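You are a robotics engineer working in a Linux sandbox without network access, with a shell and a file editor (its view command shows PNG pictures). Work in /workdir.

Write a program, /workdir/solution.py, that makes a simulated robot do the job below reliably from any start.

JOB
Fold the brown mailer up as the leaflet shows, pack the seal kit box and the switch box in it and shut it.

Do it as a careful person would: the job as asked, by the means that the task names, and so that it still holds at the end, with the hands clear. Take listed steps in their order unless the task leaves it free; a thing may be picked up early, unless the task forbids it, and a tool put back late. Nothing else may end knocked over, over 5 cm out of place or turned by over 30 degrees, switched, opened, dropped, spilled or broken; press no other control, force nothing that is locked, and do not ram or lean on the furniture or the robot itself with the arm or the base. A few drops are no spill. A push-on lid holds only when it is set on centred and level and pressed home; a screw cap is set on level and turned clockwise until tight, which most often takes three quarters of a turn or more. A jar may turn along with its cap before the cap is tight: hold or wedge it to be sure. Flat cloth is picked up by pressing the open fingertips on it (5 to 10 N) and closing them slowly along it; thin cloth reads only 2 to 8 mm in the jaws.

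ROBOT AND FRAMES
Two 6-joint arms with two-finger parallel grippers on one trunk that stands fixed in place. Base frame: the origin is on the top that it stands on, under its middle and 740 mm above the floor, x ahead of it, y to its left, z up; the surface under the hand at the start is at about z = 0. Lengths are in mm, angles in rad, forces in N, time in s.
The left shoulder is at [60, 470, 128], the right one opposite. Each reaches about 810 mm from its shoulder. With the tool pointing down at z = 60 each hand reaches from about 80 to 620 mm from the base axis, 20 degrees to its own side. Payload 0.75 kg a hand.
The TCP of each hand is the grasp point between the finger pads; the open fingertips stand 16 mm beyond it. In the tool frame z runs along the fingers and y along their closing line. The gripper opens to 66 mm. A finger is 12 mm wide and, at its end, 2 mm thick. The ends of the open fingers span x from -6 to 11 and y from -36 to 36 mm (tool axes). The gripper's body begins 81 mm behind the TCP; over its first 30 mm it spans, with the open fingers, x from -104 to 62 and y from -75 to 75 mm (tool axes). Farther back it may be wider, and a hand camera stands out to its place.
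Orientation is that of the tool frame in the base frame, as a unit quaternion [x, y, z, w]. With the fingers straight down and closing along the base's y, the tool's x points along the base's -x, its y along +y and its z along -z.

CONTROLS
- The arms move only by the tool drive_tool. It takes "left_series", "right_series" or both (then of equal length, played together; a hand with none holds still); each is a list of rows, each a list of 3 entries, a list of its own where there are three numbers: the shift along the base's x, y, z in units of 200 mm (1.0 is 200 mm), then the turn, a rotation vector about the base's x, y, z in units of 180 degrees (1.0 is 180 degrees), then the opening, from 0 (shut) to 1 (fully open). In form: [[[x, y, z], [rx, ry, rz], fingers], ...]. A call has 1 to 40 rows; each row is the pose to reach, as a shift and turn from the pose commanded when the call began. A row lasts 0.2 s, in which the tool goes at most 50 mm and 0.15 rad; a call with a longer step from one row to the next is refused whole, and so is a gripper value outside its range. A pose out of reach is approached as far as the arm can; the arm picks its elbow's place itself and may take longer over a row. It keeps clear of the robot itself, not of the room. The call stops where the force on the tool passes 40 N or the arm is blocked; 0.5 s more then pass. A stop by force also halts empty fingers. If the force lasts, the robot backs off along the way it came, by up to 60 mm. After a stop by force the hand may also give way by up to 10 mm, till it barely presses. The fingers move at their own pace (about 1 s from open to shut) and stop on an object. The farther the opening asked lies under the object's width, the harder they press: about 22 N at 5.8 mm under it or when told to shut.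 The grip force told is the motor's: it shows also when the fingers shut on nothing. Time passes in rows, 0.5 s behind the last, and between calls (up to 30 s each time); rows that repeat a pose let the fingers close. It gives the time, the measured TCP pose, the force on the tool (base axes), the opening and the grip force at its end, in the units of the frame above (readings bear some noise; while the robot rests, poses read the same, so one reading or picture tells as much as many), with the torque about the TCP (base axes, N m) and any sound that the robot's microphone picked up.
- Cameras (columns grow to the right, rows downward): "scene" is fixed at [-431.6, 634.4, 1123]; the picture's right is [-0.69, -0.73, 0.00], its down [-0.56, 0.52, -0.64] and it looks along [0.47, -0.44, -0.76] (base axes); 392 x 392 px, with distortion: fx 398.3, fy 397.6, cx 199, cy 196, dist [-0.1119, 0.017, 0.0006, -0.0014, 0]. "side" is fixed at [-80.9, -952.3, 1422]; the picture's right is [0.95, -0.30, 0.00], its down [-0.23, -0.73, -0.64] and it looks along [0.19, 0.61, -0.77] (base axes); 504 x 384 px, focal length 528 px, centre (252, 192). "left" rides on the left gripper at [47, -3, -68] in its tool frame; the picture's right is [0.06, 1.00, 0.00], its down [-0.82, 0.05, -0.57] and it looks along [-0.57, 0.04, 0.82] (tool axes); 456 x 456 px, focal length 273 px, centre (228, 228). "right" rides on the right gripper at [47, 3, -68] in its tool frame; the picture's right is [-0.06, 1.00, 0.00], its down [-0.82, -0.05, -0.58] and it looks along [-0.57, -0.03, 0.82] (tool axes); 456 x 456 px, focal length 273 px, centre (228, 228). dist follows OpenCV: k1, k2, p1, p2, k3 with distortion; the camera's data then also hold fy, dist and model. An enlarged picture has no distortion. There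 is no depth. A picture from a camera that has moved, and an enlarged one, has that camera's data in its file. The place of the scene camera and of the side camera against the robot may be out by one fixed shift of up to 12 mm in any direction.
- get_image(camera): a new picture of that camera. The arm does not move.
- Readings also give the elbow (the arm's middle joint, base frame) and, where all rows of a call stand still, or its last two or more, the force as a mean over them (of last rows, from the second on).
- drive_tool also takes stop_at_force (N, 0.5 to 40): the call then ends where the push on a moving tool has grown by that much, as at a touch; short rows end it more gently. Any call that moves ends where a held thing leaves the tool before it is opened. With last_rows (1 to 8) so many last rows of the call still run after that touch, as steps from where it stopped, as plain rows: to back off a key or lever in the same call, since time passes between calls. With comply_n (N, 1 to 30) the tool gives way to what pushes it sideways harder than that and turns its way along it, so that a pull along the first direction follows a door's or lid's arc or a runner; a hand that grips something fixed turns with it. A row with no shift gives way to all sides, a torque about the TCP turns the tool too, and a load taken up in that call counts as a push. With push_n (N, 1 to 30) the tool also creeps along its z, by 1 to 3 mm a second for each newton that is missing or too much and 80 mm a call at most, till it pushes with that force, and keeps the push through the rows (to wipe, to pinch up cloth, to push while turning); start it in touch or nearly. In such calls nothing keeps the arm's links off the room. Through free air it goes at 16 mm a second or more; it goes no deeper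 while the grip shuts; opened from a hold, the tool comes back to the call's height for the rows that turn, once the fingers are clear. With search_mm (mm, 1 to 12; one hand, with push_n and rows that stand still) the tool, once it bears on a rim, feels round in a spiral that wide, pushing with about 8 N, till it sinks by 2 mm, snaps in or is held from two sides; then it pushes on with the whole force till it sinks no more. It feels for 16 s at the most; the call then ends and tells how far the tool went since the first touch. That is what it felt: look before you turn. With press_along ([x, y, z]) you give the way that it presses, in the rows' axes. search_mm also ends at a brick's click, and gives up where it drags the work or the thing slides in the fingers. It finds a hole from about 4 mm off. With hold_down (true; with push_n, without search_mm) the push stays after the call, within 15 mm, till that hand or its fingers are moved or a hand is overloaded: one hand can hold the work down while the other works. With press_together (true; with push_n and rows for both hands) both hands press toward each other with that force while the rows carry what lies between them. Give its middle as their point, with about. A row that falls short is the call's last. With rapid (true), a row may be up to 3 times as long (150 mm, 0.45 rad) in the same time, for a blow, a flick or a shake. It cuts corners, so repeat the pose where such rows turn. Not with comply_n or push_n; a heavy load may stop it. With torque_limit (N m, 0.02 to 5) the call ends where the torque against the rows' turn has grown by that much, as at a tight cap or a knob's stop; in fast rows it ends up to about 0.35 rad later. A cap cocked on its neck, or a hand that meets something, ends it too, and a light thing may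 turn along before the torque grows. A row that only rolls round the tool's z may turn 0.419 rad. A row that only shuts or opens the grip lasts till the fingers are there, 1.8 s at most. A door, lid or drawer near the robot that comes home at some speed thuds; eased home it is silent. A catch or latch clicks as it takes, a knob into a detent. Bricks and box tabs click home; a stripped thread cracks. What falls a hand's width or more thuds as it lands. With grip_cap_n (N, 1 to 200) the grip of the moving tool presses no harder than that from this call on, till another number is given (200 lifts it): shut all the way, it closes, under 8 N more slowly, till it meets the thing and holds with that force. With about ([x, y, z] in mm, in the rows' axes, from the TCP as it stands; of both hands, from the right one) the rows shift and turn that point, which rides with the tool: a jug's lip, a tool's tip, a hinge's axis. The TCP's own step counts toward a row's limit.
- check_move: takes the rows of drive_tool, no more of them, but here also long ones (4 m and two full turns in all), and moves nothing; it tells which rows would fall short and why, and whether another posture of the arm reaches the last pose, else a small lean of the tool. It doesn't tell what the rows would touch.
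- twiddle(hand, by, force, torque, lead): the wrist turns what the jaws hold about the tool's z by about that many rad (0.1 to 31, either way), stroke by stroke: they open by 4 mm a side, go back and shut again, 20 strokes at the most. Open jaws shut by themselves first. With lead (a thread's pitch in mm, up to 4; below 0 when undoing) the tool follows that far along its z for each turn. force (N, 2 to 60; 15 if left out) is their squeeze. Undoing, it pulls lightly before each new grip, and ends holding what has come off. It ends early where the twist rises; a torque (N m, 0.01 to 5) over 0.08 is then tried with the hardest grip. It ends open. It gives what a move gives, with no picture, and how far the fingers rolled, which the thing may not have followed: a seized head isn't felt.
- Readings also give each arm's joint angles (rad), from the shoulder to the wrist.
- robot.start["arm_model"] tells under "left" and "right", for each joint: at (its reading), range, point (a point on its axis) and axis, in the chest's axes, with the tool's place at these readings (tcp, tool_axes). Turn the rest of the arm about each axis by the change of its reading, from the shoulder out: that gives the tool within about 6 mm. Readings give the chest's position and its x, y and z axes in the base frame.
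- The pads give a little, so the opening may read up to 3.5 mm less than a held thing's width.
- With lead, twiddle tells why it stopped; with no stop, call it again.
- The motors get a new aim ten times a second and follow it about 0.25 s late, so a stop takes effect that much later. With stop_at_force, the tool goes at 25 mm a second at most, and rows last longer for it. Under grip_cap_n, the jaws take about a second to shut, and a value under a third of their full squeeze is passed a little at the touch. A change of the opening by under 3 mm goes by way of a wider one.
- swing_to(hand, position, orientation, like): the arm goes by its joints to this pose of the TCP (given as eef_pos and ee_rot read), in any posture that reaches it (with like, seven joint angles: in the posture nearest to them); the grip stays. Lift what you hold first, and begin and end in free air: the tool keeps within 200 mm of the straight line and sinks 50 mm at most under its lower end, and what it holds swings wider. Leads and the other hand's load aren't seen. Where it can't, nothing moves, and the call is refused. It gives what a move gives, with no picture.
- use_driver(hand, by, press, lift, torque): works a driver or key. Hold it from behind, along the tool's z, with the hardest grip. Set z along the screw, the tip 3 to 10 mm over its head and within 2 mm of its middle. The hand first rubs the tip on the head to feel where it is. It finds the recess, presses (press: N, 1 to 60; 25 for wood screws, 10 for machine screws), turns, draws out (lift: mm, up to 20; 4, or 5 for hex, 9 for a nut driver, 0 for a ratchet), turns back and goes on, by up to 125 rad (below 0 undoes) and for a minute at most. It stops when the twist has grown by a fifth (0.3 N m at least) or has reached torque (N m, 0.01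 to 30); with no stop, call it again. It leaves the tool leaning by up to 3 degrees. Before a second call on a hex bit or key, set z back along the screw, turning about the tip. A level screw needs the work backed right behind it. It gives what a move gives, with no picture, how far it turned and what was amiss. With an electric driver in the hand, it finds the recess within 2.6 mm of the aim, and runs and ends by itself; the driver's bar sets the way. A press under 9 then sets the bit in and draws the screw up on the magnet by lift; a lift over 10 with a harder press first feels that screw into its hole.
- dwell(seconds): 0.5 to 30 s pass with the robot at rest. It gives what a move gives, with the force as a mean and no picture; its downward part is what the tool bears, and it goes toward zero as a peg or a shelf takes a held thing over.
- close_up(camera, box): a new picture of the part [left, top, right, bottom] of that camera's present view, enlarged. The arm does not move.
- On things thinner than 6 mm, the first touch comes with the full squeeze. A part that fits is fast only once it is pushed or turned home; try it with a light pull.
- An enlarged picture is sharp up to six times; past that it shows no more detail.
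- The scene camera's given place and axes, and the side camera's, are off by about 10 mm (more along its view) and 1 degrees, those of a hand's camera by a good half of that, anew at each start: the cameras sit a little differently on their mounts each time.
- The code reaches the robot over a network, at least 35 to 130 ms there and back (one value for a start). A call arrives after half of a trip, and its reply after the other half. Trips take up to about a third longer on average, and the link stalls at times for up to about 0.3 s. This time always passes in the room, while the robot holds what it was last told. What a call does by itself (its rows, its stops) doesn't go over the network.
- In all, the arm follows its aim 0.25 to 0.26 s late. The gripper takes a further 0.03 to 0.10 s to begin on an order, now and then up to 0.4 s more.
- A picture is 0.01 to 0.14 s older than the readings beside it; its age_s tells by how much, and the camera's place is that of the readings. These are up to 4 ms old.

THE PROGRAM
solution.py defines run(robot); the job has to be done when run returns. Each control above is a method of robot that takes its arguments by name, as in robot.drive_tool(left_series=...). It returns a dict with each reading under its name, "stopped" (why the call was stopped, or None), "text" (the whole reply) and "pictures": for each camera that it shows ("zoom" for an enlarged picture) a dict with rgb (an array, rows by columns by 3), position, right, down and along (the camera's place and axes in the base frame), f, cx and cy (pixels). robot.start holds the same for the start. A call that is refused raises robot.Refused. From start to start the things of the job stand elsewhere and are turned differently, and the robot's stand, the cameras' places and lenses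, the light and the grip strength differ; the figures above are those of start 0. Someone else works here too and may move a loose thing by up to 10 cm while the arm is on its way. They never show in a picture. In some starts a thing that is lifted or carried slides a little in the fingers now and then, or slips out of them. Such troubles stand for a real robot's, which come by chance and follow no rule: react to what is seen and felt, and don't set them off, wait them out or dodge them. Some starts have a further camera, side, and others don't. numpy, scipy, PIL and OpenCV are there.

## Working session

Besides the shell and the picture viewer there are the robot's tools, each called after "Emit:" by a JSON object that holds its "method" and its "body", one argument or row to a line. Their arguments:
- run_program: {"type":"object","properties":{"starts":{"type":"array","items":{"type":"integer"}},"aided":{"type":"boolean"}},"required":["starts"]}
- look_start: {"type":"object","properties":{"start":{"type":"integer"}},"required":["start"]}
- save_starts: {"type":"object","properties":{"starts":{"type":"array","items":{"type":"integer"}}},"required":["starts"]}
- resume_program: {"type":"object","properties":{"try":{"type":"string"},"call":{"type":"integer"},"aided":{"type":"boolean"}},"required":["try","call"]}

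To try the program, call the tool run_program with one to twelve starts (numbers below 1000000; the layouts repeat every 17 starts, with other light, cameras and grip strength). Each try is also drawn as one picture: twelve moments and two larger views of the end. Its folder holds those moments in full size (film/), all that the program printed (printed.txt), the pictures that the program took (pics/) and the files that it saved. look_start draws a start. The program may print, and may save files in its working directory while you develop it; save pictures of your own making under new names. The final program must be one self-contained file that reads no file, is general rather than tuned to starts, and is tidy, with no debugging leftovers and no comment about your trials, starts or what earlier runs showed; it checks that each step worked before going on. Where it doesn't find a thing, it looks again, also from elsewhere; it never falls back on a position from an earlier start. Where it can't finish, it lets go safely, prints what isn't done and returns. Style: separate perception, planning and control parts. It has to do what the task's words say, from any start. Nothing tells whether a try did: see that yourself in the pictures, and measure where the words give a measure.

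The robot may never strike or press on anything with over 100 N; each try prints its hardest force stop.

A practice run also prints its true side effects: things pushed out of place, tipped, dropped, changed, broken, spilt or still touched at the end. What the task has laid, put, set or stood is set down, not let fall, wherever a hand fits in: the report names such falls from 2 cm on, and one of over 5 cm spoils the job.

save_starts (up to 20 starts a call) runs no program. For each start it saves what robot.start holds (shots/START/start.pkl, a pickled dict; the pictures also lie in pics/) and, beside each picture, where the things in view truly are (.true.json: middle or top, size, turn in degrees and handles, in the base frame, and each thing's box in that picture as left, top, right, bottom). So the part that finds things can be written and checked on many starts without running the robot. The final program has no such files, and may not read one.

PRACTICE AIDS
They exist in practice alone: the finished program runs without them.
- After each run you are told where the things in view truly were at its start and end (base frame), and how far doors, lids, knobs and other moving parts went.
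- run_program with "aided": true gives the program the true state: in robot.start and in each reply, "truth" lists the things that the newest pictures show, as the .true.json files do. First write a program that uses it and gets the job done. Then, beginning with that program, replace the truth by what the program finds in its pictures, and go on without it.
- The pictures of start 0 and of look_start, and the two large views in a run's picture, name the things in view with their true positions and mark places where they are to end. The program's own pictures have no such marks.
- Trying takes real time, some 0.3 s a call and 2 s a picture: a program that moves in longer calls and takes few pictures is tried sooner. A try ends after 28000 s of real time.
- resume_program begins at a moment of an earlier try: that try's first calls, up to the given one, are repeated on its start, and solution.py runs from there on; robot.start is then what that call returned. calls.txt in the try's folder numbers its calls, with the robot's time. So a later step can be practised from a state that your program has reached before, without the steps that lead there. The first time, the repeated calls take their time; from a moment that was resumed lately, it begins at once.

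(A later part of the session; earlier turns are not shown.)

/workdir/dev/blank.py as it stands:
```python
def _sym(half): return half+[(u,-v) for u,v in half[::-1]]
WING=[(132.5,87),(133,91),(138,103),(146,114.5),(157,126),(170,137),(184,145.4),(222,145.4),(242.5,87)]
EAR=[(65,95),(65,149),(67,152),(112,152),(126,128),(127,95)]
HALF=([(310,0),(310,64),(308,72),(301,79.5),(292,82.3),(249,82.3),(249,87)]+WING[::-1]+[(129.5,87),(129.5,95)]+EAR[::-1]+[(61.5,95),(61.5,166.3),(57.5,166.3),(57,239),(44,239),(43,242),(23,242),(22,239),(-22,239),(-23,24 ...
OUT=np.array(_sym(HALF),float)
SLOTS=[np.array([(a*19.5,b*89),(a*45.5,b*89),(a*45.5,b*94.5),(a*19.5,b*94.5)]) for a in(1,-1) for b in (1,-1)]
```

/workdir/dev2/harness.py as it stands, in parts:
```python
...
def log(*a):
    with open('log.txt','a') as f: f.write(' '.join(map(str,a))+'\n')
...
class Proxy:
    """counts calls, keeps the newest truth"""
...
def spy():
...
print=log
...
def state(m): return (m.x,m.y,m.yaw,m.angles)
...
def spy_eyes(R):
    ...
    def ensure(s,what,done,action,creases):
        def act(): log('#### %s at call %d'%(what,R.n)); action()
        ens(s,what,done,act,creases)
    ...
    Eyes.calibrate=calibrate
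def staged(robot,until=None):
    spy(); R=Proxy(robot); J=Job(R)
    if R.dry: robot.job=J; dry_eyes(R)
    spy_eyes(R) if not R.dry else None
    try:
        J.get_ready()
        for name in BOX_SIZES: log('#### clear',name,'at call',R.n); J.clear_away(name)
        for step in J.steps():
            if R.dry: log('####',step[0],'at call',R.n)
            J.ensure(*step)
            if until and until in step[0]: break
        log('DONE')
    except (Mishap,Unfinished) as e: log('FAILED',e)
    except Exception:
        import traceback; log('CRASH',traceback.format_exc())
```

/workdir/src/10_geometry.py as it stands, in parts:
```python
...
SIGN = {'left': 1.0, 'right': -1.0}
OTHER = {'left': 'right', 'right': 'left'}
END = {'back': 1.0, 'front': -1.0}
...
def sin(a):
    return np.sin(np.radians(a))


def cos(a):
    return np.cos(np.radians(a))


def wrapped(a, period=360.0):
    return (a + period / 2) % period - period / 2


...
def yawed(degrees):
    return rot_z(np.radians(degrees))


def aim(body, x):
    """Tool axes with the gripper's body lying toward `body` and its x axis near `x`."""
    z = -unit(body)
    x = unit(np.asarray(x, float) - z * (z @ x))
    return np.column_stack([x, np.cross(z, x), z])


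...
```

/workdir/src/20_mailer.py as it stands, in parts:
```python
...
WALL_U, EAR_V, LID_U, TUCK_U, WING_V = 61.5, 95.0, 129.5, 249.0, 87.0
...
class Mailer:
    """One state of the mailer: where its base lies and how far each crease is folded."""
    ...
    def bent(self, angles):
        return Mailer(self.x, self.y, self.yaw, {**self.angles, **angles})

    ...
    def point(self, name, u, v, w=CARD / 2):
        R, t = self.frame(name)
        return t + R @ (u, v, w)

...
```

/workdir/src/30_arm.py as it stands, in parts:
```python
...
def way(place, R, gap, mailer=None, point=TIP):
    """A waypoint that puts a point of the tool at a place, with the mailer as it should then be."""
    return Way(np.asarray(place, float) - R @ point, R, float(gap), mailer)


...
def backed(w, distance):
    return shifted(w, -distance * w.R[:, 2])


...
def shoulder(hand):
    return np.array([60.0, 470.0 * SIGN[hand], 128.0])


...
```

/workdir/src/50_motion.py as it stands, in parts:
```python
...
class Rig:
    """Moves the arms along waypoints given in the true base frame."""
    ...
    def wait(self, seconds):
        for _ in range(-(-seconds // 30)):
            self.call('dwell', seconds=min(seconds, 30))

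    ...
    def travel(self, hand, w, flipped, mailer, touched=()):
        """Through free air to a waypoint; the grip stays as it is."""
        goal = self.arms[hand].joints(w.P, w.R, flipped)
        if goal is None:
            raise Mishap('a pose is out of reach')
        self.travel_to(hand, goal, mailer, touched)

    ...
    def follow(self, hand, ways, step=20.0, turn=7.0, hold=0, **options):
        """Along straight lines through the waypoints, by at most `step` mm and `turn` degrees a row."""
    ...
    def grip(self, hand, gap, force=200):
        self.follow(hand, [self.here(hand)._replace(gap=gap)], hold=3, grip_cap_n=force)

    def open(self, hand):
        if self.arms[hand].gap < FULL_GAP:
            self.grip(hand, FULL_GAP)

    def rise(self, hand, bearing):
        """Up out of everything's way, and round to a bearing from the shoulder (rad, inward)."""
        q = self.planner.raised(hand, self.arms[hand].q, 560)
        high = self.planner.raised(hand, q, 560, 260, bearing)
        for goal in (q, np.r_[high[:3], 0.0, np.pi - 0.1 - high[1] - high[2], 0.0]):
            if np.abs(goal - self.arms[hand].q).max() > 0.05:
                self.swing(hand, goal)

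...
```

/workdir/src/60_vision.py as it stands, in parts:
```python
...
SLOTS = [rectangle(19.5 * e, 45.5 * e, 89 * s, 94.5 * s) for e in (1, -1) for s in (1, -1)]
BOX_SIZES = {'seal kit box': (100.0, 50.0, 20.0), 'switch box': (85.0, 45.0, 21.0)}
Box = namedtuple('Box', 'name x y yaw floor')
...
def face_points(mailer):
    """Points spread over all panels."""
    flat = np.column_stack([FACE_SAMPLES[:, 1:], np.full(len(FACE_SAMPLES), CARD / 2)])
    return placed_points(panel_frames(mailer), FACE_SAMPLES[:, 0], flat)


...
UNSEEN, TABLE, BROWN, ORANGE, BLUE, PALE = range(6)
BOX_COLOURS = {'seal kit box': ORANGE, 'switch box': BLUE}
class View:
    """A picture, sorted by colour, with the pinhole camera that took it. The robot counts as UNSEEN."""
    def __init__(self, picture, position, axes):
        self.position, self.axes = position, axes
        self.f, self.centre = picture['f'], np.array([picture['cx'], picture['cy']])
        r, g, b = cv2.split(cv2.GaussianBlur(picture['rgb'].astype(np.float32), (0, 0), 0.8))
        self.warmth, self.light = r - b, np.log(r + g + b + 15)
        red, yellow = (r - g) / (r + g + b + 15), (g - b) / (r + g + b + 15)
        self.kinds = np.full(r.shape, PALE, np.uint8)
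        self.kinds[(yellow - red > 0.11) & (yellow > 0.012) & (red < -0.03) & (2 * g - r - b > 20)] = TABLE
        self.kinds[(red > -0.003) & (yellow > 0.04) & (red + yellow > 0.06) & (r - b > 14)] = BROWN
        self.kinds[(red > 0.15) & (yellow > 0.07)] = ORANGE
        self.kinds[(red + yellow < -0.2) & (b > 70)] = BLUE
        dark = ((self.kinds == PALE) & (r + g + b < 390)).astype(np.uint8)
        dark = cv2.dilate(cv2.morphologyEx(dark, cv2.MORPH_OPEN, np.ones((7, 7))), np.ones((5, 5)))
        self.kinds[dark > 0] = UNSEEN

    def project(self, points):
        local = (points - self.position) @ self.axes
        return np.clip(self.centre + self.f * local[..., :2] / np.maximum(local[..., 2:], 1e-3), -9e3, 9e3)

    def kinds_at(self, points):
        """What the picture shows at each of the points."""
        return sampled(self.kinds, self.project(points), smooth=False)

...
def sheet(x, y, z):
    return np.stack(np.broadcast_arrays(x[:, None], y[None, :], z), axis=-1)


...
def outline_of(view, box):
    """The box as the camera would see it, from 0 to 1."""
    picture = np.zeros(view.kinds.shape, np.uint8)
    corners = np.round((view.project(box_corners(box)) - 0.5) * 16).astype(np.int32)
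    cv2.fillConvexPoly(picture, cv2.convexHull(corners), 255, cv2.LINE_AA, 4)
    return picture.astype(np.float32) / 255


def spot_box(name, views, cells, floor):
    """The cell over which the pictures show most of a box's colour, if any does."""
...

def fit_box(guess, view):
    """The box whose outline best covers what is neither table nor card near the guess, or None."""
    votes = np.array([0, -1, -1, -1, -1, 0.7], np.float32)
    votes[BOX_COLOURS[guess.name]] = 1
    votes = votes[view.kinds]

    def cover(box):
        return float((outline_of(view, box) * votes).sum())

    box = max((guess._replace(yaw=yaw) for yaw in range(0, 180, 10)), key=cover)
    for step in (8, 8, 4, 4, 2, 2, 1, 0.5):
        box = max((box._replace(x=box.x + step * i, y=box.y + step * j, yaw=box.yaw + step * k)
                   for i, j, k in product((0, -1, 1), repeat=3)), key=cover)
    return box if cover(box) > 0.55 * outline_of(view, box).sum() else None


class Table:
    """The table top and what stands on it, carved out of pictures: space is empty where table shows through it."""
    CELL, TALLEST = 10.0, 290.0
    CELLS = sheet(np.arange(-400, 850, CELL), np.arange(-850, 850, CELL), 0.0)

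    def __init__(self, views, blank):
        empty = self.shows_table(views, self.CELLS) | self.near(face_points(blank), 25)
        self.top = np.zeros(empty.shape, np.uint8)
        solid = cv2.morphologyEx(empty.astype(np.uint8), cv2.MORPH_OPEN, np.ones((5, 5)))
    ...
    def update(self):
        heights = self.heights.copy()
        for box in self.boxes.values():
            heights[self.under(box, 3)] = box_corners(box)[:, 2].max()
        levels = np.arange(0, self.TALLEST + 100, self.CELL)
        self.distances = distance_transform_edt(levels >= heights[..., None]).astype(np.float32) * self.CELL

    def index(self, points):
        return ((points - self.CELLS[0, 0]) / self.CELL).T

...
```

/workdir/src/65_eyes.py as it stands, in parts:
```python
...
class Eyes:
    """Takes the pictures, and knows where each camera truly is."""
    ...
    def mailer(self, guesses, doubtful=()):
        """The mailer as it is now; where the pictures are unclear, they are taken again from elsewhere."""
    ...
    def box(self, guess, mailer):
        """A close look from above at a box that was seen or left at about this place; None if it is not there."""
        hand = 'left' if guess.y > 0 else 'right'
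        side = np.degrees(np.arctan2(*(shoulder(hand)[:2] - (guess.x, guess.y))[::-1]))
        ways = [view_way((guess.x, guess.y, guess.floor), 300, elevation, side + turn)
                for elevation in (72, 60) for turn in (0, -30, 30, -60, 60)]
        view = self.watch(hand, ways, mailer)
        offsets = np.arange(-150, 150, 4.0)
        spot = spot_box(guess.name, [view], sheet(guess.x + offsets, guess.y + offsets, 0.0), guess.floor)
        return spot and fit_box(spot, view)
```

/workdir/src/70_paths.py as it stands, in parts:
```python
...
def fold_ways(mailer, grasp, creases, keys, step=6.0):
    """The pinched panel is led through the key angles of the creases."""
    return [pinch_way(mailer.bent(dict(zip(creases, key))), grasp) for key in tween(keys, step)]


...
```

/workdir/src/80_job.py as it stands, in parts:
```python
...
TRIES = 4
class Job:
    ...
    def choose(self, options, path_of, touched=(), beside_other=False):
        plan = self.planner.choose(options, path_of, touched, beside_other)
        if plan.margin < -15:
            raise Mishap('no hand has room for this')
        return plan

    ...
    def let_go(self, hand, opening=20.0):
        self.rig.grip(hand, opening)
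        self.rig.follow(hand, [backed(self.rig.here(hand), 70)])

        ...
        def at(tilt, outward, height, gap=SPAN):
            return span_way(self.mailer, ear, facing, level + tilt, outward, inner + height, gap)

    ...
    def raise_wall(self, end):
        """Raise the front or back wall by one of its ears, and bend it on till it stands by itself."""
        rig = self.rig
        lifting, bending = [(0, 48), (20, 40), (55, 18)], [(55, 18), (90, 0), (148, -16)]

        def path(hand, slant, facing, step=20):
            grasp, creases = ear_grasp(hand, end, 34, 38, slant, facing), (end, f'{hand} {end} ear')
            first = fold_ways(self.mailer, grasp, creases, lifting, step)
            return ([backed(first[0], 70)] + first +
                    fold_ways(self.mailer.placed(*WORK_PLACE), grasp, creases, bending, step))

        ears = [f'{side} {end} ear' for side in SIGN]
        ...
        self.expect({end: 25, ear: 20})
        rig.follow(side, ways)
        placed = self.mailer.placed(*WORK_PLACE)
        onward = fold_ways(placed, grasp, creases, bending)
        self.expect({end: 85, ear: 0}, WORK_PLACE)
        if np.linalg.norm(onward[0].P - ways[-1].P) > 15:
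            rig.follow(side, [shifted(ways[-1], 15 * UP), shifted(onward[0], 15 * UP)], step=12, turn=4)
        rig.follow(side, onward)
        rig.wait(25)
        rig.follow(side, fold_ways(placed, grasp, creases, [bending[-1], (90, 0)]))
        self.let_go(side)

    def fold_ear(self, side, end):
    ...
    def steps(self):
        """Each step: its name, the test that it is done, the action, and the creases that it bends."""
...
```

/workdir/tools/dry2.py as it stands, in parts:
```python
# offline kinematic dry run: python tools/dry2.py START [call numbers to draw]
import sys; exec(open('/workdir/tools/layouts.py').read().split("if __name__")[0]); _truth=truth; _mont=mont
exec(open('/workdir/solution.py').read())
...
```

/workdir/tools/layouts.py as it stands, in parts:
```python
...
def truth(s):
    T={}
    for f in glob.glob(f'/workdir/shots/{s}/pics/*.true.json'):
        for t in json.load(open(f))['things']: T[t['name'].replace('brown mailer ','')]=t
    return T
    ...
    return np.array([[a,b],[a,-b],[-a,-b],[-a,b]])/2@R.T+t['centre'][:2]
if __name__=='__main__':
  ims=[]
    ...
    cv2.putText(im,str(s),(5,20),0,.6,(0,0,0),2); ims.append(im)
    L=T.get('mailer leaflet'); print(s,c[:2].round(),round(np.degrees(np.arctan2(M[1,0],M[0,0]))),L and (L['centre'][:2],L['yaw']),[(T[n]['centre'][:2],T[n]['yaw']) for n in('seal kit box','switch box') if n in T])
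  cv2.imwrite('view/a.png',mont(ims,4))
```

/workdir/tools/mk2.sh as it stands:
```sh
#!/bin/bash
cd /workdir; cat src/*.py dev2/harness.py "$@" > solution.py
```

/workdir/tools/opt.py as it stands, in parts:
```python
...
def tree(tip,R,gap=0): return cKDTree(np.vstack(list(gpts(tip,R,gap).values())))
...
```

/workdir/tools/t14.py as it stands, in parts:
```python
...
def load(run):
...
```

```bash
cd /workdir; grep -v '^[0-9]' runs/032_start4/log.txt | cut -c1-230 | tail -32; sed -n '/#### lifting the left flap/,$p' runs/032_start4/log.txt | grep -v ' dw ' | cut -c1-210 | head -70
```

```text
  look M(289,0,-3) ba=78 fr=84 lbe=81 rbe=-2 ri=-3 | d(3.3,4.9,0.8)  share 0.86 0.6s
#### folding the right back ear in at call 284
  plan ('right', Grasp(panel='right back ear', point=(105.5, -133.0), slant=(-50.00000000000001), facing=-1.0))  3 {'wrist': 7, 'tuck': 11, 'lid': 13, 'right wing': 13} 0.8s
  plan ('left', 90.0)  23 {} 0.0s
  look M(287,2,-3) ba=78 fr=84 lbe=79 rbe=77 ri=-3 | d(3.4,5.0,0.8)  share 0.88 0.6s
#### folding the left front ear in at call 309
  plan ('left', Grasp(panel='left front ear', point=(-95.5, 138.0), slant=(165.00000000000003), facing=-1.0))  5 {'front': 8, 'joints': 9} 0.8s
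  plan ('right', -90.0)  23 {} 0.0s
  look M(287,1,-3) ba=78 fr=83 lbe=78 lfe=84 rbe=77 ri=-3 | d(3.0,4.7,0.8)  share 0.89 0.6s
#### folding the right front ear in at call 333
  plan ('right', Grasp(panel='right front ear', point=(-105.5, -133.0), slant=(-158.00000000000003), facing=1.0))  7 {'front': 9} 0.7s
  plan ('left', 90.0)  22 {} 0.0s
  look M(286,3,-2) ba=77 fr=82 lbe=79 lfe=84 rbe=77 rfe=83 ri=-3 | d(3.0,4.8,0.8)  share 0.89 0.6s
#### lifting the left flap at call 357
  plan ('left', -1)  25 {} 0.0s
  plan ('right', -90.0)  22 {} 0.0s
  look M(286,2,-3) ba=78 fr=82 lbe=78 lfe=84 lo=-4 li=10 rbe=77 rfe=83 ri=-3 | d(3.3,4.8,0.6) lo=-4/0 li=10/-0 share 0.89 0.7s
#### lifting the left flap at call 380
  plan ('left', -1)  25 {} 0.0s
  plan ('right', -90.0)  22 {} 0.0s
  look M(285,1,-3) ba=78 fr=81 lbe=77 lfe=84 lo=-6 li=15 rbe=77 rfe=83 ro=2 ri=-4 | d(3.1,4.9,0.6) lo=-6/0 li=15/-0 ri=-4/0 share 0.89 0.7s
#### rolling the left wall at call 403
  plan ('left', 1, -4, -26) flip 1 {'joints': 2, 'left wing': 11, 'lid': 13} 0.2s
  plan ('right', Grasp(panel='right back ear', point=(105.5, -129.0), slant=(-35.00000000000001), facing=1.0))  13 {} 0.1s
rolling the left wall: stopped in row 10 (left hand): the force on the tool passed its limit at 40 N (the readings are from after the stop); the commanded pose is now the measured one
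  look M(286,5,-5) ba=80 fr=82 lbe=77 lfe=84 lo=-4 li=12 rbe=77 rfe=83 ri=-3 | d(3.4,4.9,0.7) lo=-4/0 li=12/-0 ri=-3/0 share 0.90 1.2s
#### rolling the left wall at call 431
  plan ('left', 1, -4, -26) flip 1 {'joints': 3, 'left wing': 11, 'lid': 12} 0.2s
  plan ('right', Grasp(panel='right back ear', point=(105.5, -129.0), slant=(-35.00000000000001), facing=1.0)) flip 13 {} 0.1s
rolling the left wall: stopped in row 10 (left hand): the force on the tool passed its limit at 40 N (the readings are from after the stop); the commanded pose is now the measured one
  look M(286,9,-7) ba=79 fr=81 lbe=78 lfe=84 lo=-3 lt=-2 li=10 rbe=77 rfe=83 ro=2 ri=-4 | d(3.2,5.0,0.6) li=10/-0 ri=-4/0 share 0.89 1.1s
FAILED rolling the left wall
#### lifting the left flap at call 357
  plan ('left', -1)  25 {} 0.0s
  plan ('right', -90.0)  22 {} 0.0s
358 655s dr r e5/0 F[-1 -1 -4] g0.0/20 M(283,-2,-3) 
359 656s sw r e1/0 F[1 1 2] g0.0/20 M(283,-2,-3) 
360 659s dr r e2/0 F[-1 -2 14] g0.0/20 M(283,-2,-3) 
361 660s dr r e2/0 F[ 1 -2 24] g0.0/21 M(283,-2,-3) 
362 662s dr l e7/1 F[-1 0 -2] g39.9/0 M(283,-2,-3) 
363 664s sw l e1/0 F[ 3 -3 0] g39.9/0 M(283,-2,-3) 
364 665s dr l e1/0 F[0 0 6] g39.9/0 M(283,-2,-3) 
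365 667s dr l e3/0 F[-4 8 9] g40.8/1 M(283,-2,-3) 
366 672s dr l e16/0 F[ 0 0 -4] g40.1/0 M(283,-2,-3) 
367 674s dr l e0/0 F[-3 3 -1] g40.1/0 M(283,-2,-3) 
369 682s dr l e1/0 F[ 0 0 -2] g40.1/0 M(283,-2,-3) 
370 684s dr r e1/0 F[ 1 0 -3] g0.0/21 M(283,-3,-3) 
371 686s dr l e4/0 F[ 0 1 -2] g66.2/0 M(283,-3,-3) 
372 687s sw l e1/0 F[-2 3 -4] g66.2/0 M(283,-3,-3) 
375 691s dr r e5/1 F[ 0 1 -2] g65.7/0 M(283,-3,-3) 
376 692s sw r e2/0 F[-1 0 -4] g65.7/0 M(283,-3,-3) 
  look M(286,2,-3) ba=78 fr=82 lbe=78 lfe=84 lo=-4 li=10 rbe=77 rfe=83 ri=-3 | d(3.3,4.8,0.6) lo=-4/0 li=10/-0 share 0.89 0.7s
#### lifting the left flap at call 380
  plan ('left', -1)  25 {} 0.0s
  plan ('right', -90.0)  22 {} 0.0s
381 697s dr r e5/1 F[ 0 0 -2] g0.0/19 M(283,-3,-3) 
382 699s sw r e1/0 F[0 0 2] g0.0/20 M(283,-3,-3) 
383 701s dr r e2/0 F[-1 -2 12] g0.0/20 M(283,-3,-3) 
384 702s dr r e2/0 F[ 0 -1 24] g0.0/20 M(283,-3,-3) 
385 704s dr l e2/0 F[-1 1 -2] g40.0/0 M(283,-3,-3) 
386 706s sw l e1/0 F[ 4 -2 -2] g40.0/0 M(283,-3,-3) 
387 708s dr l e1/0 F[0 1 5] g40.0/0 M(283,-3,-3) 
388 710s dr l e3/0 F[-5 8 8] g40.4/2 M(283,-3,-3) 
389 714s dr l e16/0 F[ 0 1 -4] g40.1/0 M(283,-3,-3) 
390 716s dr l e1/0 F[-4 4 0] g40.1/0 M(283,-3,-3) 
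392 724s dr l e1/0 F[ 0 0 -3] g40.1/0 M(283,-3,-3) 
393 726s dr r e1/1 F[ 0 -1 -4] g0.0/20 M(282,-4,-3) 
394 728s dr l e3/0 F[-1 1 -3] g65.8/0 M(282,-4,-3) 
395 730s sw l e1/0 F[-3 3 -4] g65.8/0 M(282,-4,-3) 
398 733s dr r e5/1 F[ 0 1 -2] g65.9/0 M(282,-4,-3) 
399 735s sw r e3/1 F[ 0 0 -3] g65.9/0 M(282,-4,-3) 
  look M(285,1,-3) ba=78 fr=81 lbe=77 lfe=84 lo=-6 li=15 rbe=77 rfe=83 ro=2 ri=-4 | d(3.1,4.9,0.6) lo=-6/0 li=15/-0 ri=-4/0 share 0.89 0.7s
#### rolling the left wall at call 403
  plan ('left', 1, -4, -26) flip 1 {'joints': 2, 'left wing': 11, 'lid': 13} 0.2s
  plan ('right', Grasp(panel='right back ear', point=(105.5, -129.0), slant=(-35.00000000000001), facing=1.0))  13 {} 0.1s
404 739s sw r e0/0 F[1 1 2] g65.9/0 M(282,-4,-3) 
405 741s dr r e1/0 F[0 1 1] g24.3/0 M(282,-4,-3) 
406 743s dr r e1/0 F[0 0 5] g1.9/28 M(282,-4,-3) rbe=77
407 744s dr r e1/0 F[-2 -4 0] g1.9/28 M(284,-3,-5) ba=90 rbe=87
408 745s dr r e2/1 F[ 1 2 15] g1.9/28 M(284,-3,-5) ba=92
409 748s dr l e1/1 F[-1 2 -2] g0.2/20 M(284,-3,-5) 
410 750s sw l e1/1 F[ 4 -3 2] g0.2/20 M(284,-3,-5) 
411 752s sw l e1/0 F[ 5 -1 0] g0.2/21 M(284,-3,-5) 
412 754s sw l e1/0 F[ 0 -1 2] g0.2/20 M(284,-3,-5) 
413 756s dr l e0/0 F[-1 0 2] g0.2/0 M(284,-3,-5)  MISHAP stopped in row 10 (left hand): the force on the tool passed its limit at 40 N (the readings are from after the stop); the commanded pose is now the measu
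rolling the left wall: stopped in row 10 (left hand): the force on the tool passed its limit at 40 N (the readings are from after the stop); the commanded pose is now the measured one
414 758s dr l e1/0 F[ 1 0 -4] g16.0/0 M(284,-3,-5) 
415 759s dr l e2/1 F[ 0 -1 -3] g16.0/0 M(284,-3,-5) 
416 760s dr l e1/1 F[-1 1 -3] g16.0/0 M(284,-3,-5) 
417 762s dr r e20/3 F[ 0 -1 -3] g17.7/0 M(283,-1,-5) ba=80 rbe=84
418 763s dr r e19/3 F[ 0 -1 -3] g17.7/0 M(283,-0,-5) rbe=79
419 764s dr r e19/3 F[ 1 -1 -3] g17.7/0 M(283,-0,-5) 
420 766s dr l e4/1 F[ 2 1 -2] g66.0/0 M(283,-0,-5) 
421 767s sw l e2/1 F[ 0 0 -2] g66.0/0 M(283,-0,-5) 
422 770s sw l e1/0 F[-3 2 -2] g66.0/0 M(283,-0,-5) 
423 772s sw l e1/0 F[-3 4 -4] g66.0/0 M(283,-0,-5) 
426 776s dr r e23/3 F[ 0 0 -1] g65.4/0 M(283,-0,-5) 
427 778s sw r e2/0 F[-1 0 -2] g65.4/0 M(283,-0,-5) 
  look M(286,5,-5) ba=80 fr=82 lbe=77 lfe=84 lo=-4 li=12 rbe=77 rfe=83 ri=-3 | d(3.4,4.9,0.7) lo=-4/0 li=12/-0 ri=-3/0 share 0.90 1.2s
#### rolling the left wall at call 431
  plan ('left', 1, -4, -26) flip 1 {'joints': 3, 'left wing': 11, 'lid': 12} 0.2s
  plan ('right', Grasp(panel='right back ear', point=(105.5, -129.0), slant=(-35.00000000000001), facing=1.0)) flip 13 {} 0.1s
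```

```bash
cd /workdir; cat tools/vz.py; ls runs/032_start1/*.pkl runs/032_start5/*.pkl runs/032_start8/*.pkl; cat > tools/ld.py <<'E'
import sys,glob,pickle,time
exec(open('/workdir/tools/vz.py').read())
def unpack(vs):
    out=[]
    for d in vs:
        rgb=cv2.imdecode(d['png'],1); v=View(dict(rgb=rgb,f=d['f'],cx=d['c'][0],cy=d['c'][1]),d['position'],d['axes']); v.rgb=rgb; out.append(v)
    return out
PAL=np.array([(0,0,0),(0,140,0),(60,120,170),(0,100,255),(255,80,0),(220,220,220)],np.uint8)
def sheet_of(ims,cols,size=None):
    ims=[cv2.resize(i,size) if size else i for i in ims]; h=max(i.shape[0] for i in ims); w=max(i.shape[1] for i in ims)
    out=np.zeros((h*((len(ims)-1)//cols+1),w*cols,3),np.uint8)
    for k,i in enumerate(ims): out[h*(k//cols):h*(k//cols)+i.shape[0],w*(k%cols):w*(k%cols)+i.shape[1]]=i
    cv2.imwrite('/workdir/view/a.png',out)
E
cat > tools/t15.py <<'E'
exec(open('/workdir/tools/ld.py').read())
ims=[]
for s in (1,5,8):
    f=sorted(glob.glob(f'/workdir/runs/032_start{s}/box_*.pkl'))[0]; d=pickle.load(open(f,'rb')); v=unpack(d['views'])[0]; print(d['guess'],d['truth']['centre'])
    ims+=[v.rgb[...,::-1].copy(),PAL[v.kinds]]
sheet_of(ims[::2]+ims[1::2],3,(330,330))
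E
python tools/t15.py
```

```text
import glob,pickle,sys,time,json
exec(''.join(open(f).read() for f in sorted(glob.glob('/workdir/src/[1-7]*.py'))))
sys.path.insert(0,'/workdir/tools'); from mont import mont
np.set_printoptions(precision=2,suppress=True,linewidth=200)
SHORT={n:''.join(w[0] for w in n.split()) if ' ' in n else n[:2] for n in CREASES}
def brief(m,ref=None,tol=1.5): return 'M(%.1f,%.1f,%.1f) '%(m.x,m.y,m.yaw)+' '.join('%s=%.0f'%(SHORT[n],m[n]) for n in CREASES if (abs(m[n])>2 if ref is None else abs(m[n]-ref[n])>tol))
def diff(m,t,tol=2.5): return 'd(%.1f,%.1f,%.1f) '%(m.x-t.x,m.y-t.y,wrapped(m.yaw-t.yaw))+' '.join('%s=%.0f/%.0f'%(SHORT[n],m[n],t[n]) for n in CREASES if abs(m[n]-t[n])>tol)
def nominal(p):
    U,_,V=np.linalg.svd(np.column_stack([p['right'],p['down'],p['along']])); return np.array(p['position'],float),U@V
COL=np.array([[0,0,0],[40,120,40],[110,170,220],[0,100,255],[255,80,0],[255,255,255]],np.uint8)
def overlay(v,rgb,m,reach=3,sc=1.0,kinds=False):
    im=COL[v.kinds] if kinds else np.ascontiguousarray(rgb[:,:,::-1]); im=cv2.resize(im,None,fx=sc,fy=sc,interpolation=cv2.INTER_CUBIC)
    if m is None: return im
    M=v.match(m,reach); fr=panel_frames(m); px=v.project(placed_points(fr,EDGE_PANEL,EDGE_POINT))*sc-.5
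    for idx,col in ((M.rims,(0,0,255)),(M.samples,(255,0,255)),(M.found,(255,0,0))):
        for p in px[idx]: cv2.circle(im,tuple((p*8).astype(int)),8,col,-1,cv2.LINE_AA,3)
    return im
runs/032_start1/box_127.pkl
runs/032_start1/box_147.pkl
runs/032_start1/box_290.pkl
runs/032_start1/box_310.pkl
runs/032_start1/calib.pkl
runs/032_start5/box_130.pkl
runs/032_start5/box_150.pkl
runs/032_start5/box_294.pkl
runs/032_start5/box_314.pkl
runs/032_start5/calib.pkl
runs/032_start8/box_135.pkl
runs/032_start8/box_155.pkl
runs/032_start8/box_304.pkl
runs/032_start8/box_324.pkl
runs/032_start8/calib.pkl
('seal kit box', np.float64(314.0), np.float64(-78.0), 0.0, 0.0) [326.0, -86.0, 10.0]
('seal kit box', np.float64(410.0), np.float64(-254.0), 0.0, 0.0) [406.0, -217.0, 10.0]
('seal kit box', np.float64(516.0), np.float64(-286.0), 0.0, 0.0) [520.0, -277.0, 10.0]
```

View /workdir/view/a.png

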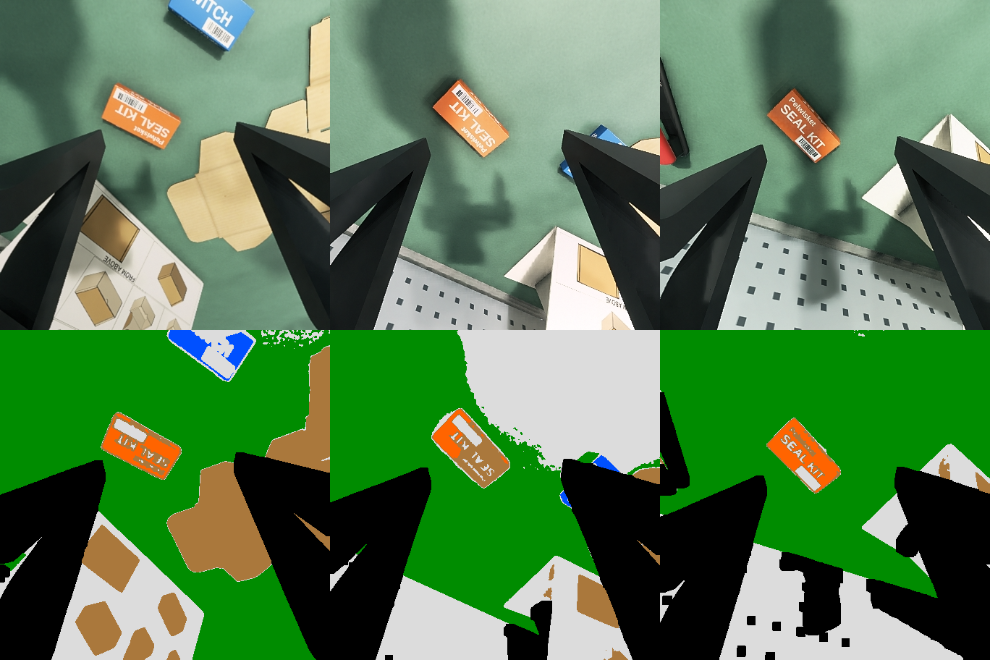

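```bash
cd /workdir; cat > tools/t16.py <<'E'
exec(open('/workdir/tools/ld.py').read())
import matplotlib; 
E
python -c "import matplotlib" 2>&1 | tail -1
cat > tools/t16.py <<'E'
exec(open('/workdir/tools/ld.py').read())
ims=[]
for f in sorted(glob.glob('/workdir/runs/03[12]_start*/calib.pkl')):
    d=pickle.load(open(f,'rb')); vs=unpack(d['views']); m=Mailer(*d['blank']); T=d['T']; t=Mailer(*d['truth'])
    def to(p): return m.at(*((np.array(p,float)-t.at(0,0,0))@t.axes))
    card=face_points(m); tree=cKDTree(card[:,:2]); 
    B={n:Box(n,*to(T[n]['centre'])[:2],T[n]['yaw'],0.) for n in BOX_SIZES}
    tops={n:sheet(np.arange(-36,36,3.),np.arange(-16,16,3.),20.).reshape(-1,3)@yawed(b.yaw).T+(b.x,b.y,0) for n,b in B.items()}
    tab=sheet(np.arange(60,330,12.),np.arange(-350,350,12.),0.).reshape(-1,3); tab=tab[(tree.query(tab[:,:2])[0]>25)&np.all([np.hypot(tab[:,0]-b.x,tab[:,1]-b.y)>90 for b in B.values()],0)]
    im=np.full((300,300,3),255,np.uint8)
    for x in np.arange(-.3,.3,.05): 
        k=int(150+x*500); cv2.line(im,(k,0),(k,299),(230,230,230) if abs(x)>.01 else (0,0,0)); cv2.line(im,(0,300-k),(299,300-k),(230,230,230) if abs(x)>.01 else (0,0,0))
    for v in vs:
        rgb=cv2.GaussianBlur(v.rgb.astype(np.float32),(0,0),.8)
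        for pts,col in ((tab,(0,160,0)),(card[::3],(30,80,120)),(tops['seal kit box'],(0,0,255)),(tops['switch box'],(255,0,0))):
            px=v.project(pts).astype(int); ok=(px>0).all(1)&(px[:,0]<rgb.shape[1])&(px[:,1]<rgb.shape[0])&(v.kinds_at(pts)!=UNSEEN); c=rgb[px[ok,1],px[ok,0]]; s=c.sum(1)+15
            X=np.clip(150+500*(c[:,0]-c[:,1])/s,0,299).astype(int); Y=np.clip(150-500*(c[:,1]-c[:,2])/s,0,299).astype(int); im[Y,X]=col
    cv2.putText(im,f.split('/')[-2],(3,290),0,.5,(0,0,0)); ims.append(im)
sheet_of(ims[1:],3,(420,420))
E
python tools/t16.py
```

```text
ModuleNotFoundError: No module named 'matplotlib'
```

View /workdir/view/a.png

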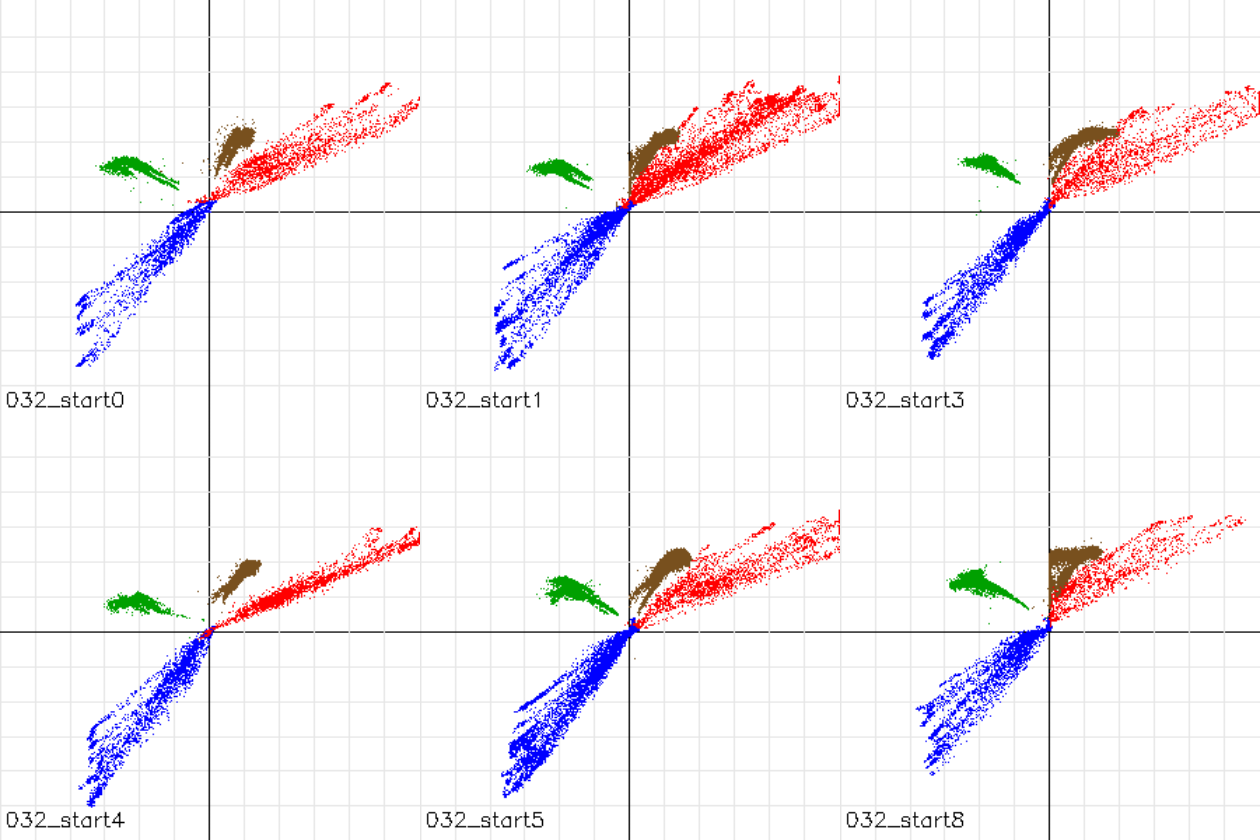

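```bash
cd /workdir; python - <<'E'
p='src/60_vision.py'; s=open(p).read()
s=s.replace("(yellow - red > 0.11) & (yellow > 0.012) & (red < -0.03) & (2 * g - r - b > 20)","(yellow - red > 0.08) & (yellow > 0.012) & (red < -0.025) & (2 * g - r - b > 20)")
s=s.replace("self.kinds[(red > 0.15) & (yellow > 0.07)] = ORANGE","self.kinds[(red > 0.06) & (yellow > 0.25 * red) & ((yellow < 0.72 * red) | (red > 0.15))] = ORANGE")
s=s.replace("(red + yellow < -0.2) & (b > 70)","(red + yellow < -0.17) & (b > 70)")
old=s[s.index("def fit_box"):s.index("class Table")]
new='''def fit_box(guess, view):
    """The box near the guess whose outline best covers its colour, print and glare; None if there is none."""
    colour = BOX_COLOURS[guess.name]
    votes = np.array([0, -1, 0.5 if colour == ORANGE else -1, -1, -1, 0.7], np.float32)
    votes[colour] = 1
    votes = votes[view.kinds]

    def cover(box):
        return float((outline_of(view, box) * votes).sum())

    box = max((guess._replace(yaw=yaw) for yaw in range(0, 180, 10)), key=cover)
    for step in (12, 12, 8, 8, 4, 4, 2, 2, 1, 0.5):
        box = max((box._replace(x=box.x + step * i, y=box.y + step * j, yaw=box.yaw + step * k)
                   for i, j, k in product((0, -1, 1), repeat=3)), key=cover)
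    inside = outline_of(view, box) > 0.5
    return box if inside.any() and votes[inside].mean() > 0.5 and np.mean(view.kinds[inside] == colour) > 0.08 else None


'''
s=s.replace(old,new); open(p,'w').write(s)
E
cat > tools/t15.py <<'E'
exec(open('/workdir/tools/ld.py').read())
for f in sorted(glob.glob(f'/workdir/runs/03[12]_start*/box_*.pkl')):
    d=pickle.load(open(f,'rb')); v=unpack(d['views'])[0]; b=fit_box(Box(*d['guess']),v); t=d['truth']
    print(f[14:],b and (b.name[:4],np.round([b.x-t['centre'][0],b.y-t['centre'][1],wrapped(b.yaw-t['yaw'],180)],1),round(np.mean(v.kinds[outline_of(v,b)>.5]==BOX_COLOURS[b.name]),2)))
for f in sorted(glob.glob(f'/workdir/runs/032_start*/calib.pkl')):
    d=pickle.load(open(f,'rb')); vs=unpack(d['views'])
    print([(spot_box(n,vs,Table.CELLS,0)[1:3],d['T'][n]['centre'][:2]) for n in BOX_SIZES].__repr__().replace('np.float64',''))
exec(open('/workdir/tools/layouts.py').read().split("if __name__")[0])
for s in range(17):
    T=truth(s); o=''
    for n in BOX_SIZES:
        if n not in T: o+=' ?'; continue
        c=np.array(T[n]['centre'][:2]); h=min(SIGN,key=lambda h:np.linalg.norm(c-shoulder(h)[:2])); d=c-shoulder(h)[:2]
        o+=' | %s %s r=%d rel=%d'%(c.astype(int),h,np.linalg.norm(d),wrapped(T[n]['yaw']-np.degrees(np.arctan2(d[1],d[0])),180))
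    print(s,T['brown mailer']['centre'][:2],int(wrapped(T['brown mailer']['yaw']+90)),T.get('mailer leaflet',{}).get('centre',[0,0])[:2],o)
E
python tools/t15.py
```

```text
031_start4/box_130.pkl ('seal', array([5.5, 6. , 1. ]), np.float64(0.82))
031_start4/box_133.pkl ('swit', array([7.5, 4. , 1. ]), np.float64(0.6))
031_start4/box_136.pkl ('swit', array([7. , 4. , 0.5]), np.float64(0.67))
031_start4/box_146.pkl ('swit', array([7., 4., 0.]), np.float64(0.67))
032_start1/box_127.pkl ('seal', array([-3.5, -2. , -1. ]), np.float64(0.51))
032_start1/box_147.pkl ('seal', array([-2.5, -1.5, -0.5]), np.float64(0.51))
032_start1/box_290.pkl ('seal', array([-2. , -3. , -0.5]), np.float64(0.49))
032_start1/box_310.pkl ('seal', array([-2.5, -2.5, -0.5]), np.float64(0.46))
032_start3/box_131.pkl ('seal', array([-5. , -3. , -0.5]), np.float64(0.79))
032_start3/box_134.pkl ('swit', array([-2.5, -1. , -0.5]), np.float64(0.63))
032_start3/box_137.pkl ('swit', array([-2.5, -0.5, -0.5]), np.float64(0.68))
032_start3/box_147.pkl ('swit', array([-3. , -0.5, -1.5]), np.float64(0.6))
032_start3/box_150.pkl ('swit', array([-3.,  0., -1.]), np.float64(0.66))
032_start3/box_160.pkl ('swit', array([-6.5, -2.5, -0.5]), np.float64(0.63))
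032_start4/box_130.pkl ('seal', array([6. , 6.5, 1. ]), np.float64(0.82))
032_start4/box_133.pkl ('swit', array([7. , 3.5, 0.5]), np.float64(0.61))
032_start4/box_136.pkl ('swit', array([6.5, 3.5, 0.5]), np.float64(0.67))
032_start4/box_146.pkl ('swit', array([6.5, 4.5, 0.5]), np.float64(0.67))
032_start5/box_130.pkl ('seal', array([ 2. , -4. ,  0.5]), np.float64(0.27))
032_start5/box_150.pkl ('seal', array([ 1.5, -4. ,  0.5]), np.float64(0.22))
032_start5/box_294.pkl ('seal', array([ 1. , -4. ,  0.5]), np.float64(0.24))
032_start5/box_314.pkl ('seal', array([ 0.5, -4.5,  0.5]), np.float64(0.22))
032_start8/box_135.pkl ('seal', array([ 1.5,  3. , -0.5]), np.float64(0.74))
032_start8/box_155.pkl ('seal', array([ 2. ,  3.5, -0.5]), np.float64(0.76))
032_start8/box_304.pkl ('seal', array([ 2. ,  3. , -0.5]), np.float64(0.72))
032_start8/box_324.pkl ('seal', array([ 1.5,  3. , -0.5]), np.float64(0.67))
[(((540.0), (-30.0)), [547.0, -54.0]), (((130.0), (-160.0)), [108.0, -165.0])]
[(((310.0), (-70.0)), [326.0, -86.0]), (((200.0), (-160.0)), [188.0, -144.0])]
[(((400.0), (-310.0)), [416.0, -326.0]), (((250.0), (-170.0)), [240.0, -191.0])]
[(((480.0), (-210.0)), [463.0, -213.0]), (((200.0), (-150.0)), [209.0, -170.0])]
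[(((410.0), (-200.0)), [406.0, -217.0]), (((350.0), (-40.0)), [340.0, -40.0])]
[(((510.0), (-240.0)), [520.0, -277.0]), (((150.0), (-220.0)), [172.0, -226.0])]
0 [143.0, 189.0] -27 [557.0, 275.0]  | [547 -54] right r=640 rel=26 | [ 108 -165] right r=308 rel=87
1 [82.0, 182.0] -11 [551.0, 142.0]  | [326 -86] right r=467 rel=62 | [ 188 -144] right r=350 rel=48
2 [82.0, 188.0] 11 [553.0, 84.0]  | [211 -99] right r=400 rel=47 | [ 132 -270] right r=212 rel=-17
3 [125.0, 156.0] -15 [551.0, 41.0]  | [ 416 -326] right r=384 rel=-20 | [ 240 -191] right r=332 rel=-19
4 [162.0, 155.0] 4 [592.0, 127.0]  | [ 463 -213] right r=477 rel=-66 | [ 209 -170] right r=334 rel=59
5 [125.0, 182.0] -11 [555.0, 252.0]  | [ 406 -217] right r=428 rel=42 | [340 -40] right r=513 rel=-55
6 [112.0, 167.0] -15 [527.0, 259.0]  | [ 366 -305] right r=347 rel=-21 | [299 -63] right r=471 rel=-82
7 [141.0, 142.0] -17 [601.0, 129.0]  | [421   5] left r=588 rel=81 | [ 334 -280] right r=333 rel=63
8 [133.0, 65.0] 7 [556.0, 91.0]  | [ 520 -277] right r=498 rel=42 | [ 172 -226] right r=268 rel=74
9 [132.0, 111.0] -4 [561.0, 190.0]  | [ 592 -302] right r=557 rel=76 | [360 -72] right r=498 rel=-40
10 [98.0, 174.0] 29 [554.0, 166.0]  | [350 -30] right r=526 rel=-35 | [ 353 -274] right r=352 rel=-6
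11 [149.0, 117.0] 17 [542.0, 269.0]  | [ 509 -143] right r=555 rel=-21 | [ 363 -149] right r=441 rel=-82
12 [117.0, 144.0] 6 [550.0, 92.0]  | [ 609 -262] right r=587 rel=1 | [ 283 -120] right r=415 rel=-50
13 [150.0, 200.0] -35 [610.0, 148.0]  | [ 365 -125] right r=460 rel=-2 | [ 147 -182] right r=300 rel=-43
14 [252.0, -17.0] 148 [0, 0]  | [119 280] left r=198 rel=75 | [182 430] left r=128 rel=-63
15 [174.0, 175.0] -14 [0, 0]  | [ 343 -131] right r=441 rel=-33 | [ 274 -260] right r=299 rel=-17
16 [84.0, 179.0] -34 [588.0, 90.0]  | [416 -77] right r=530 rel=14 | [ 265 -206] right r=334 rel=-77
```

```bash
cd /workdir; python - <<'E'
p='dev2/harness.py'; s=open(p).read()
s=s.replace("""        def act(): log('#### %s at call %d'%(what,R.n)); action()""","""        def act(): log('#### %s at call %d'%(what,R.n)); keep(s,R); action()""")
s=s.replace("def staged(robot,until=None):","""def keep(J,R):
    if R.dry: return
    t=J.planner.table
    pickle.dump(dict(arms={h:dict(vars(a)) for h,a in J.rig.arms.items()},eyes={k:v for k,v in vars(J.eyes).items() if k in('whole','fixed','mounts')},mailer=state(J.mailer),table=(t.top,t.heights,{k:tuple(b) for k,b in t.boxes.items()}),reading={k:v for k,v in J.rig.reading.items() if k!='pictures'},T=R.T),open('state_%03d.pkl'%R.n,'wb'))
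def resumed(robot,run,call):
    '''the job as it stood at that call of that try'''
    spy(); d=pickle.load(open('/workdir/runs/%s/state_%03d.pkl'%(run,call),'rb')); R=Proxy(robot); R.n=call; R.T={**d['T'],**R.T}
    R.start=d['reading']; J=Job.__new__(Job); J.rig=Rig(R); J.planner=J.rig.planner; J.guesses=[]; J.mailer=Mailer(*d['mailer'])
    for h,a in J.rig.arms.items(): vars(a).update(d['arms'][h])
    J.eyes=Eyes.__new__(Eyes); vars(J.eyes).update(d['eyes'],rig=J.rig,planner=J.planner)
    t=J.planner.table=Table.__new__(Table); t.top,t.heights,b=d['table']; t.boxes={k:Box(*v) for k,v in b.items()}; t.update()
    spy_eyes(R); return J,R
def guarded(f):
    try: f(); log('DONE')
    except (Mishap,Unfinished) as e: log('FAILED',e)
    except Exception:
        import traceback; log('CRASH',traceback.format_exc())
def carry_on(J,first,until=None):
    on=False
    for step in J.steps():
        on=on or first in step[0]
        if on: J.ensure(*step)
        if on and until and until in step[0]: break
def staged(robot,until=None):""")
open(p,'w').write(s)

p='src/80_job.py'; s=open(p).read()
s=s.replace("""        rig.wait(25)
        rig.follow(side, fold_ways(placed, grasp, creases, [bending[-1], (90, 0)]))
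        self.let_go(side)
""","""        self.press_crease(OTHER[side], placed, end)
        rig.follow(side, fold_ways(placed, grasp, creases, [bending[-1], (90, 0)]))
        self.let_go(side)

    def press_crease(self, hand, mailer, end):
        \"\"\"Press a wall, which the other hand holds bent over, down further so that its crease sets.\"\"\"
        rig, e = self.rig, END[end]

        def path(hand, lean, angles=(125, 140, 150, 160)):
            R = mailer.axes @ aim((e * sin(lean), SIGN[hand] * sin(10), cos(lean)), (-e, 0, 0))
            places = [mailer.bent({end: angle}).point(end, e * (WALL_U + 50), 25 * SIGN[hand], -3) for angle in angles]
            return [way(place, R, 0, mailer.bent({end: 145})) for place in places]

        plan = self.choose(product([hand], (5, 15, 25)), path, (end,), beside_other=True)
        ways = path(*plan.option, (135, 140, 145, 149, 153, 157, 161, 165))
        rig.grip(hand, 0)
        rig.travel(hand, backed(ways[0], 70), plan.flipped, ways[0].mailer)
        rig.follow(hand, ways[:3])
        rig.grip(OTHER[hand], 18)
        for w in ways[3:]:
            rig.follow(hand, [w], hold=2)
            if rig.reading[f'{hand}_wrist_force'][2] > 22:
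                break
        rig.wait(15)
        rig.follow(hand, ways[2:3])
        rig.grip(OTHER[hand], 0)
        rig.follow(hand, [backed(ways[0], 70)])
        rig.rise(hand, 0.3)
""")
s=s.replace("bending = [(0, 48), (20, 40), (55, 18)], [(55, 18), (90, 0), (148, -16)]","bending = [(0, 48), (20, 40), (55, 18)], [(55, 18), (90, 0), (144, -16)]")
open(p,'w').write(s)
E
cat > dev2/x3.py <<'E'
def run(robot):
    global V,TRIES; TRIES=3
    V=dict(bk=[(84,35),(86,128)],fk=[(87,70),(87,143)],hold='A'); log(V)
    staged(robot,until='right front ear')
E
tools/mk2.sh dev2/x3.py; python tools/dry2.py 4 | tail -32
```

```text
{'bk': [(84, 35), (86, 128)], 'fk': [(87, 70), (87, 143)], 'hold': 'A'}
#### clear seal kit box at call 41
#### clear switch box at call 41
  plan ('right', 180)  31 {} 0.0s
#### raising the back wall at call 50
  plan ('left', 40, 1) flip 1 {'shoulder': 3, 'left wing': 6, 'table': 14} 0.2s
  plan ('left', -1)  27 {} 0.0s
  plan ('left', 40, 1) flip 1 {'shoulder': 3, 'left wing': 6, 'table': 14} 0.2s
  plan ('right', 25)  6 {'lid': 6} 0.0s
#### raising the front wall at call 108
  plan ('right', 40, 1) flip -5 {'right wing': -1, 'wrist': 1, 'joints': 2, 'shoulder': 10, 'table': 14} 0.2s
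  plan ('right', -1)  25 {} 0.0s
  plan ('right', 40, 1) flip -5 {'right wing': -1, 'wrist': 1, 'joints': 2, 'shoulder': 10, 'table': 14} 0.2s
  plan ('left', 15)  26 {} 0.0s
#### folding the left back ear in at call 165
  plan ('left', Grasp(panel='left back ear', point=(111.5, 125.0), slant=(42.0), facing=1.0))  -7 {'tuck': -2, 'wrist': 1, 'lid': 2, 'left wing': 3, 'front': 6, 'left fro
  plan ('right', -90.0)  22 {} 0.0s
#### folding the right back ear in at call 185
  plan ('right', Grasp(panel='right back ear', point=(111.5, -125.0), slant=(-42.0), facing=-1.0))  -7 {'tuck': -1, 'wrist': 1, 'lid': 2, 'right wing': 3, 'front': 6, 'ri
  plan ('left', 90.0)  21 {} 0.0s
#### folding the left front ear in at call 205
  plan ('left', Grasp(panel='left front ear', point=(-111.5, 125.0), slant=(165.00000000000003), facing=-1.0))  4 {'front': 6, 'joints': 10} 0.7s
  plan ('right', -90.0)  21 {} 0.0s
#### folding the right front ear in at call 223
  plan ('right', Grasp(panel='right front ear', point=(-111.5, -125.0), slant=(-165.00000000000003), facing=1.0))  4 {'front': 6, 'joints': 10} 0.8s
  plan ('left', 90.0)  21 {} 0.0s
DONE
time 524
```

```bash
cd /workdir; python - <<'E'
p='src/65_eyes.py'; s=open(p).read()
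s=s.replace("for elevation in (72, 60) for turn","for elevation in (72, 60, 48) for turn")
open(p,'w').write(s)
E
sed -i "s/until='right front ear'/until='raising the front'/" dev2/x3.py; tools/mk2.sh dev2/x3.py
```

```text
(no output)
```

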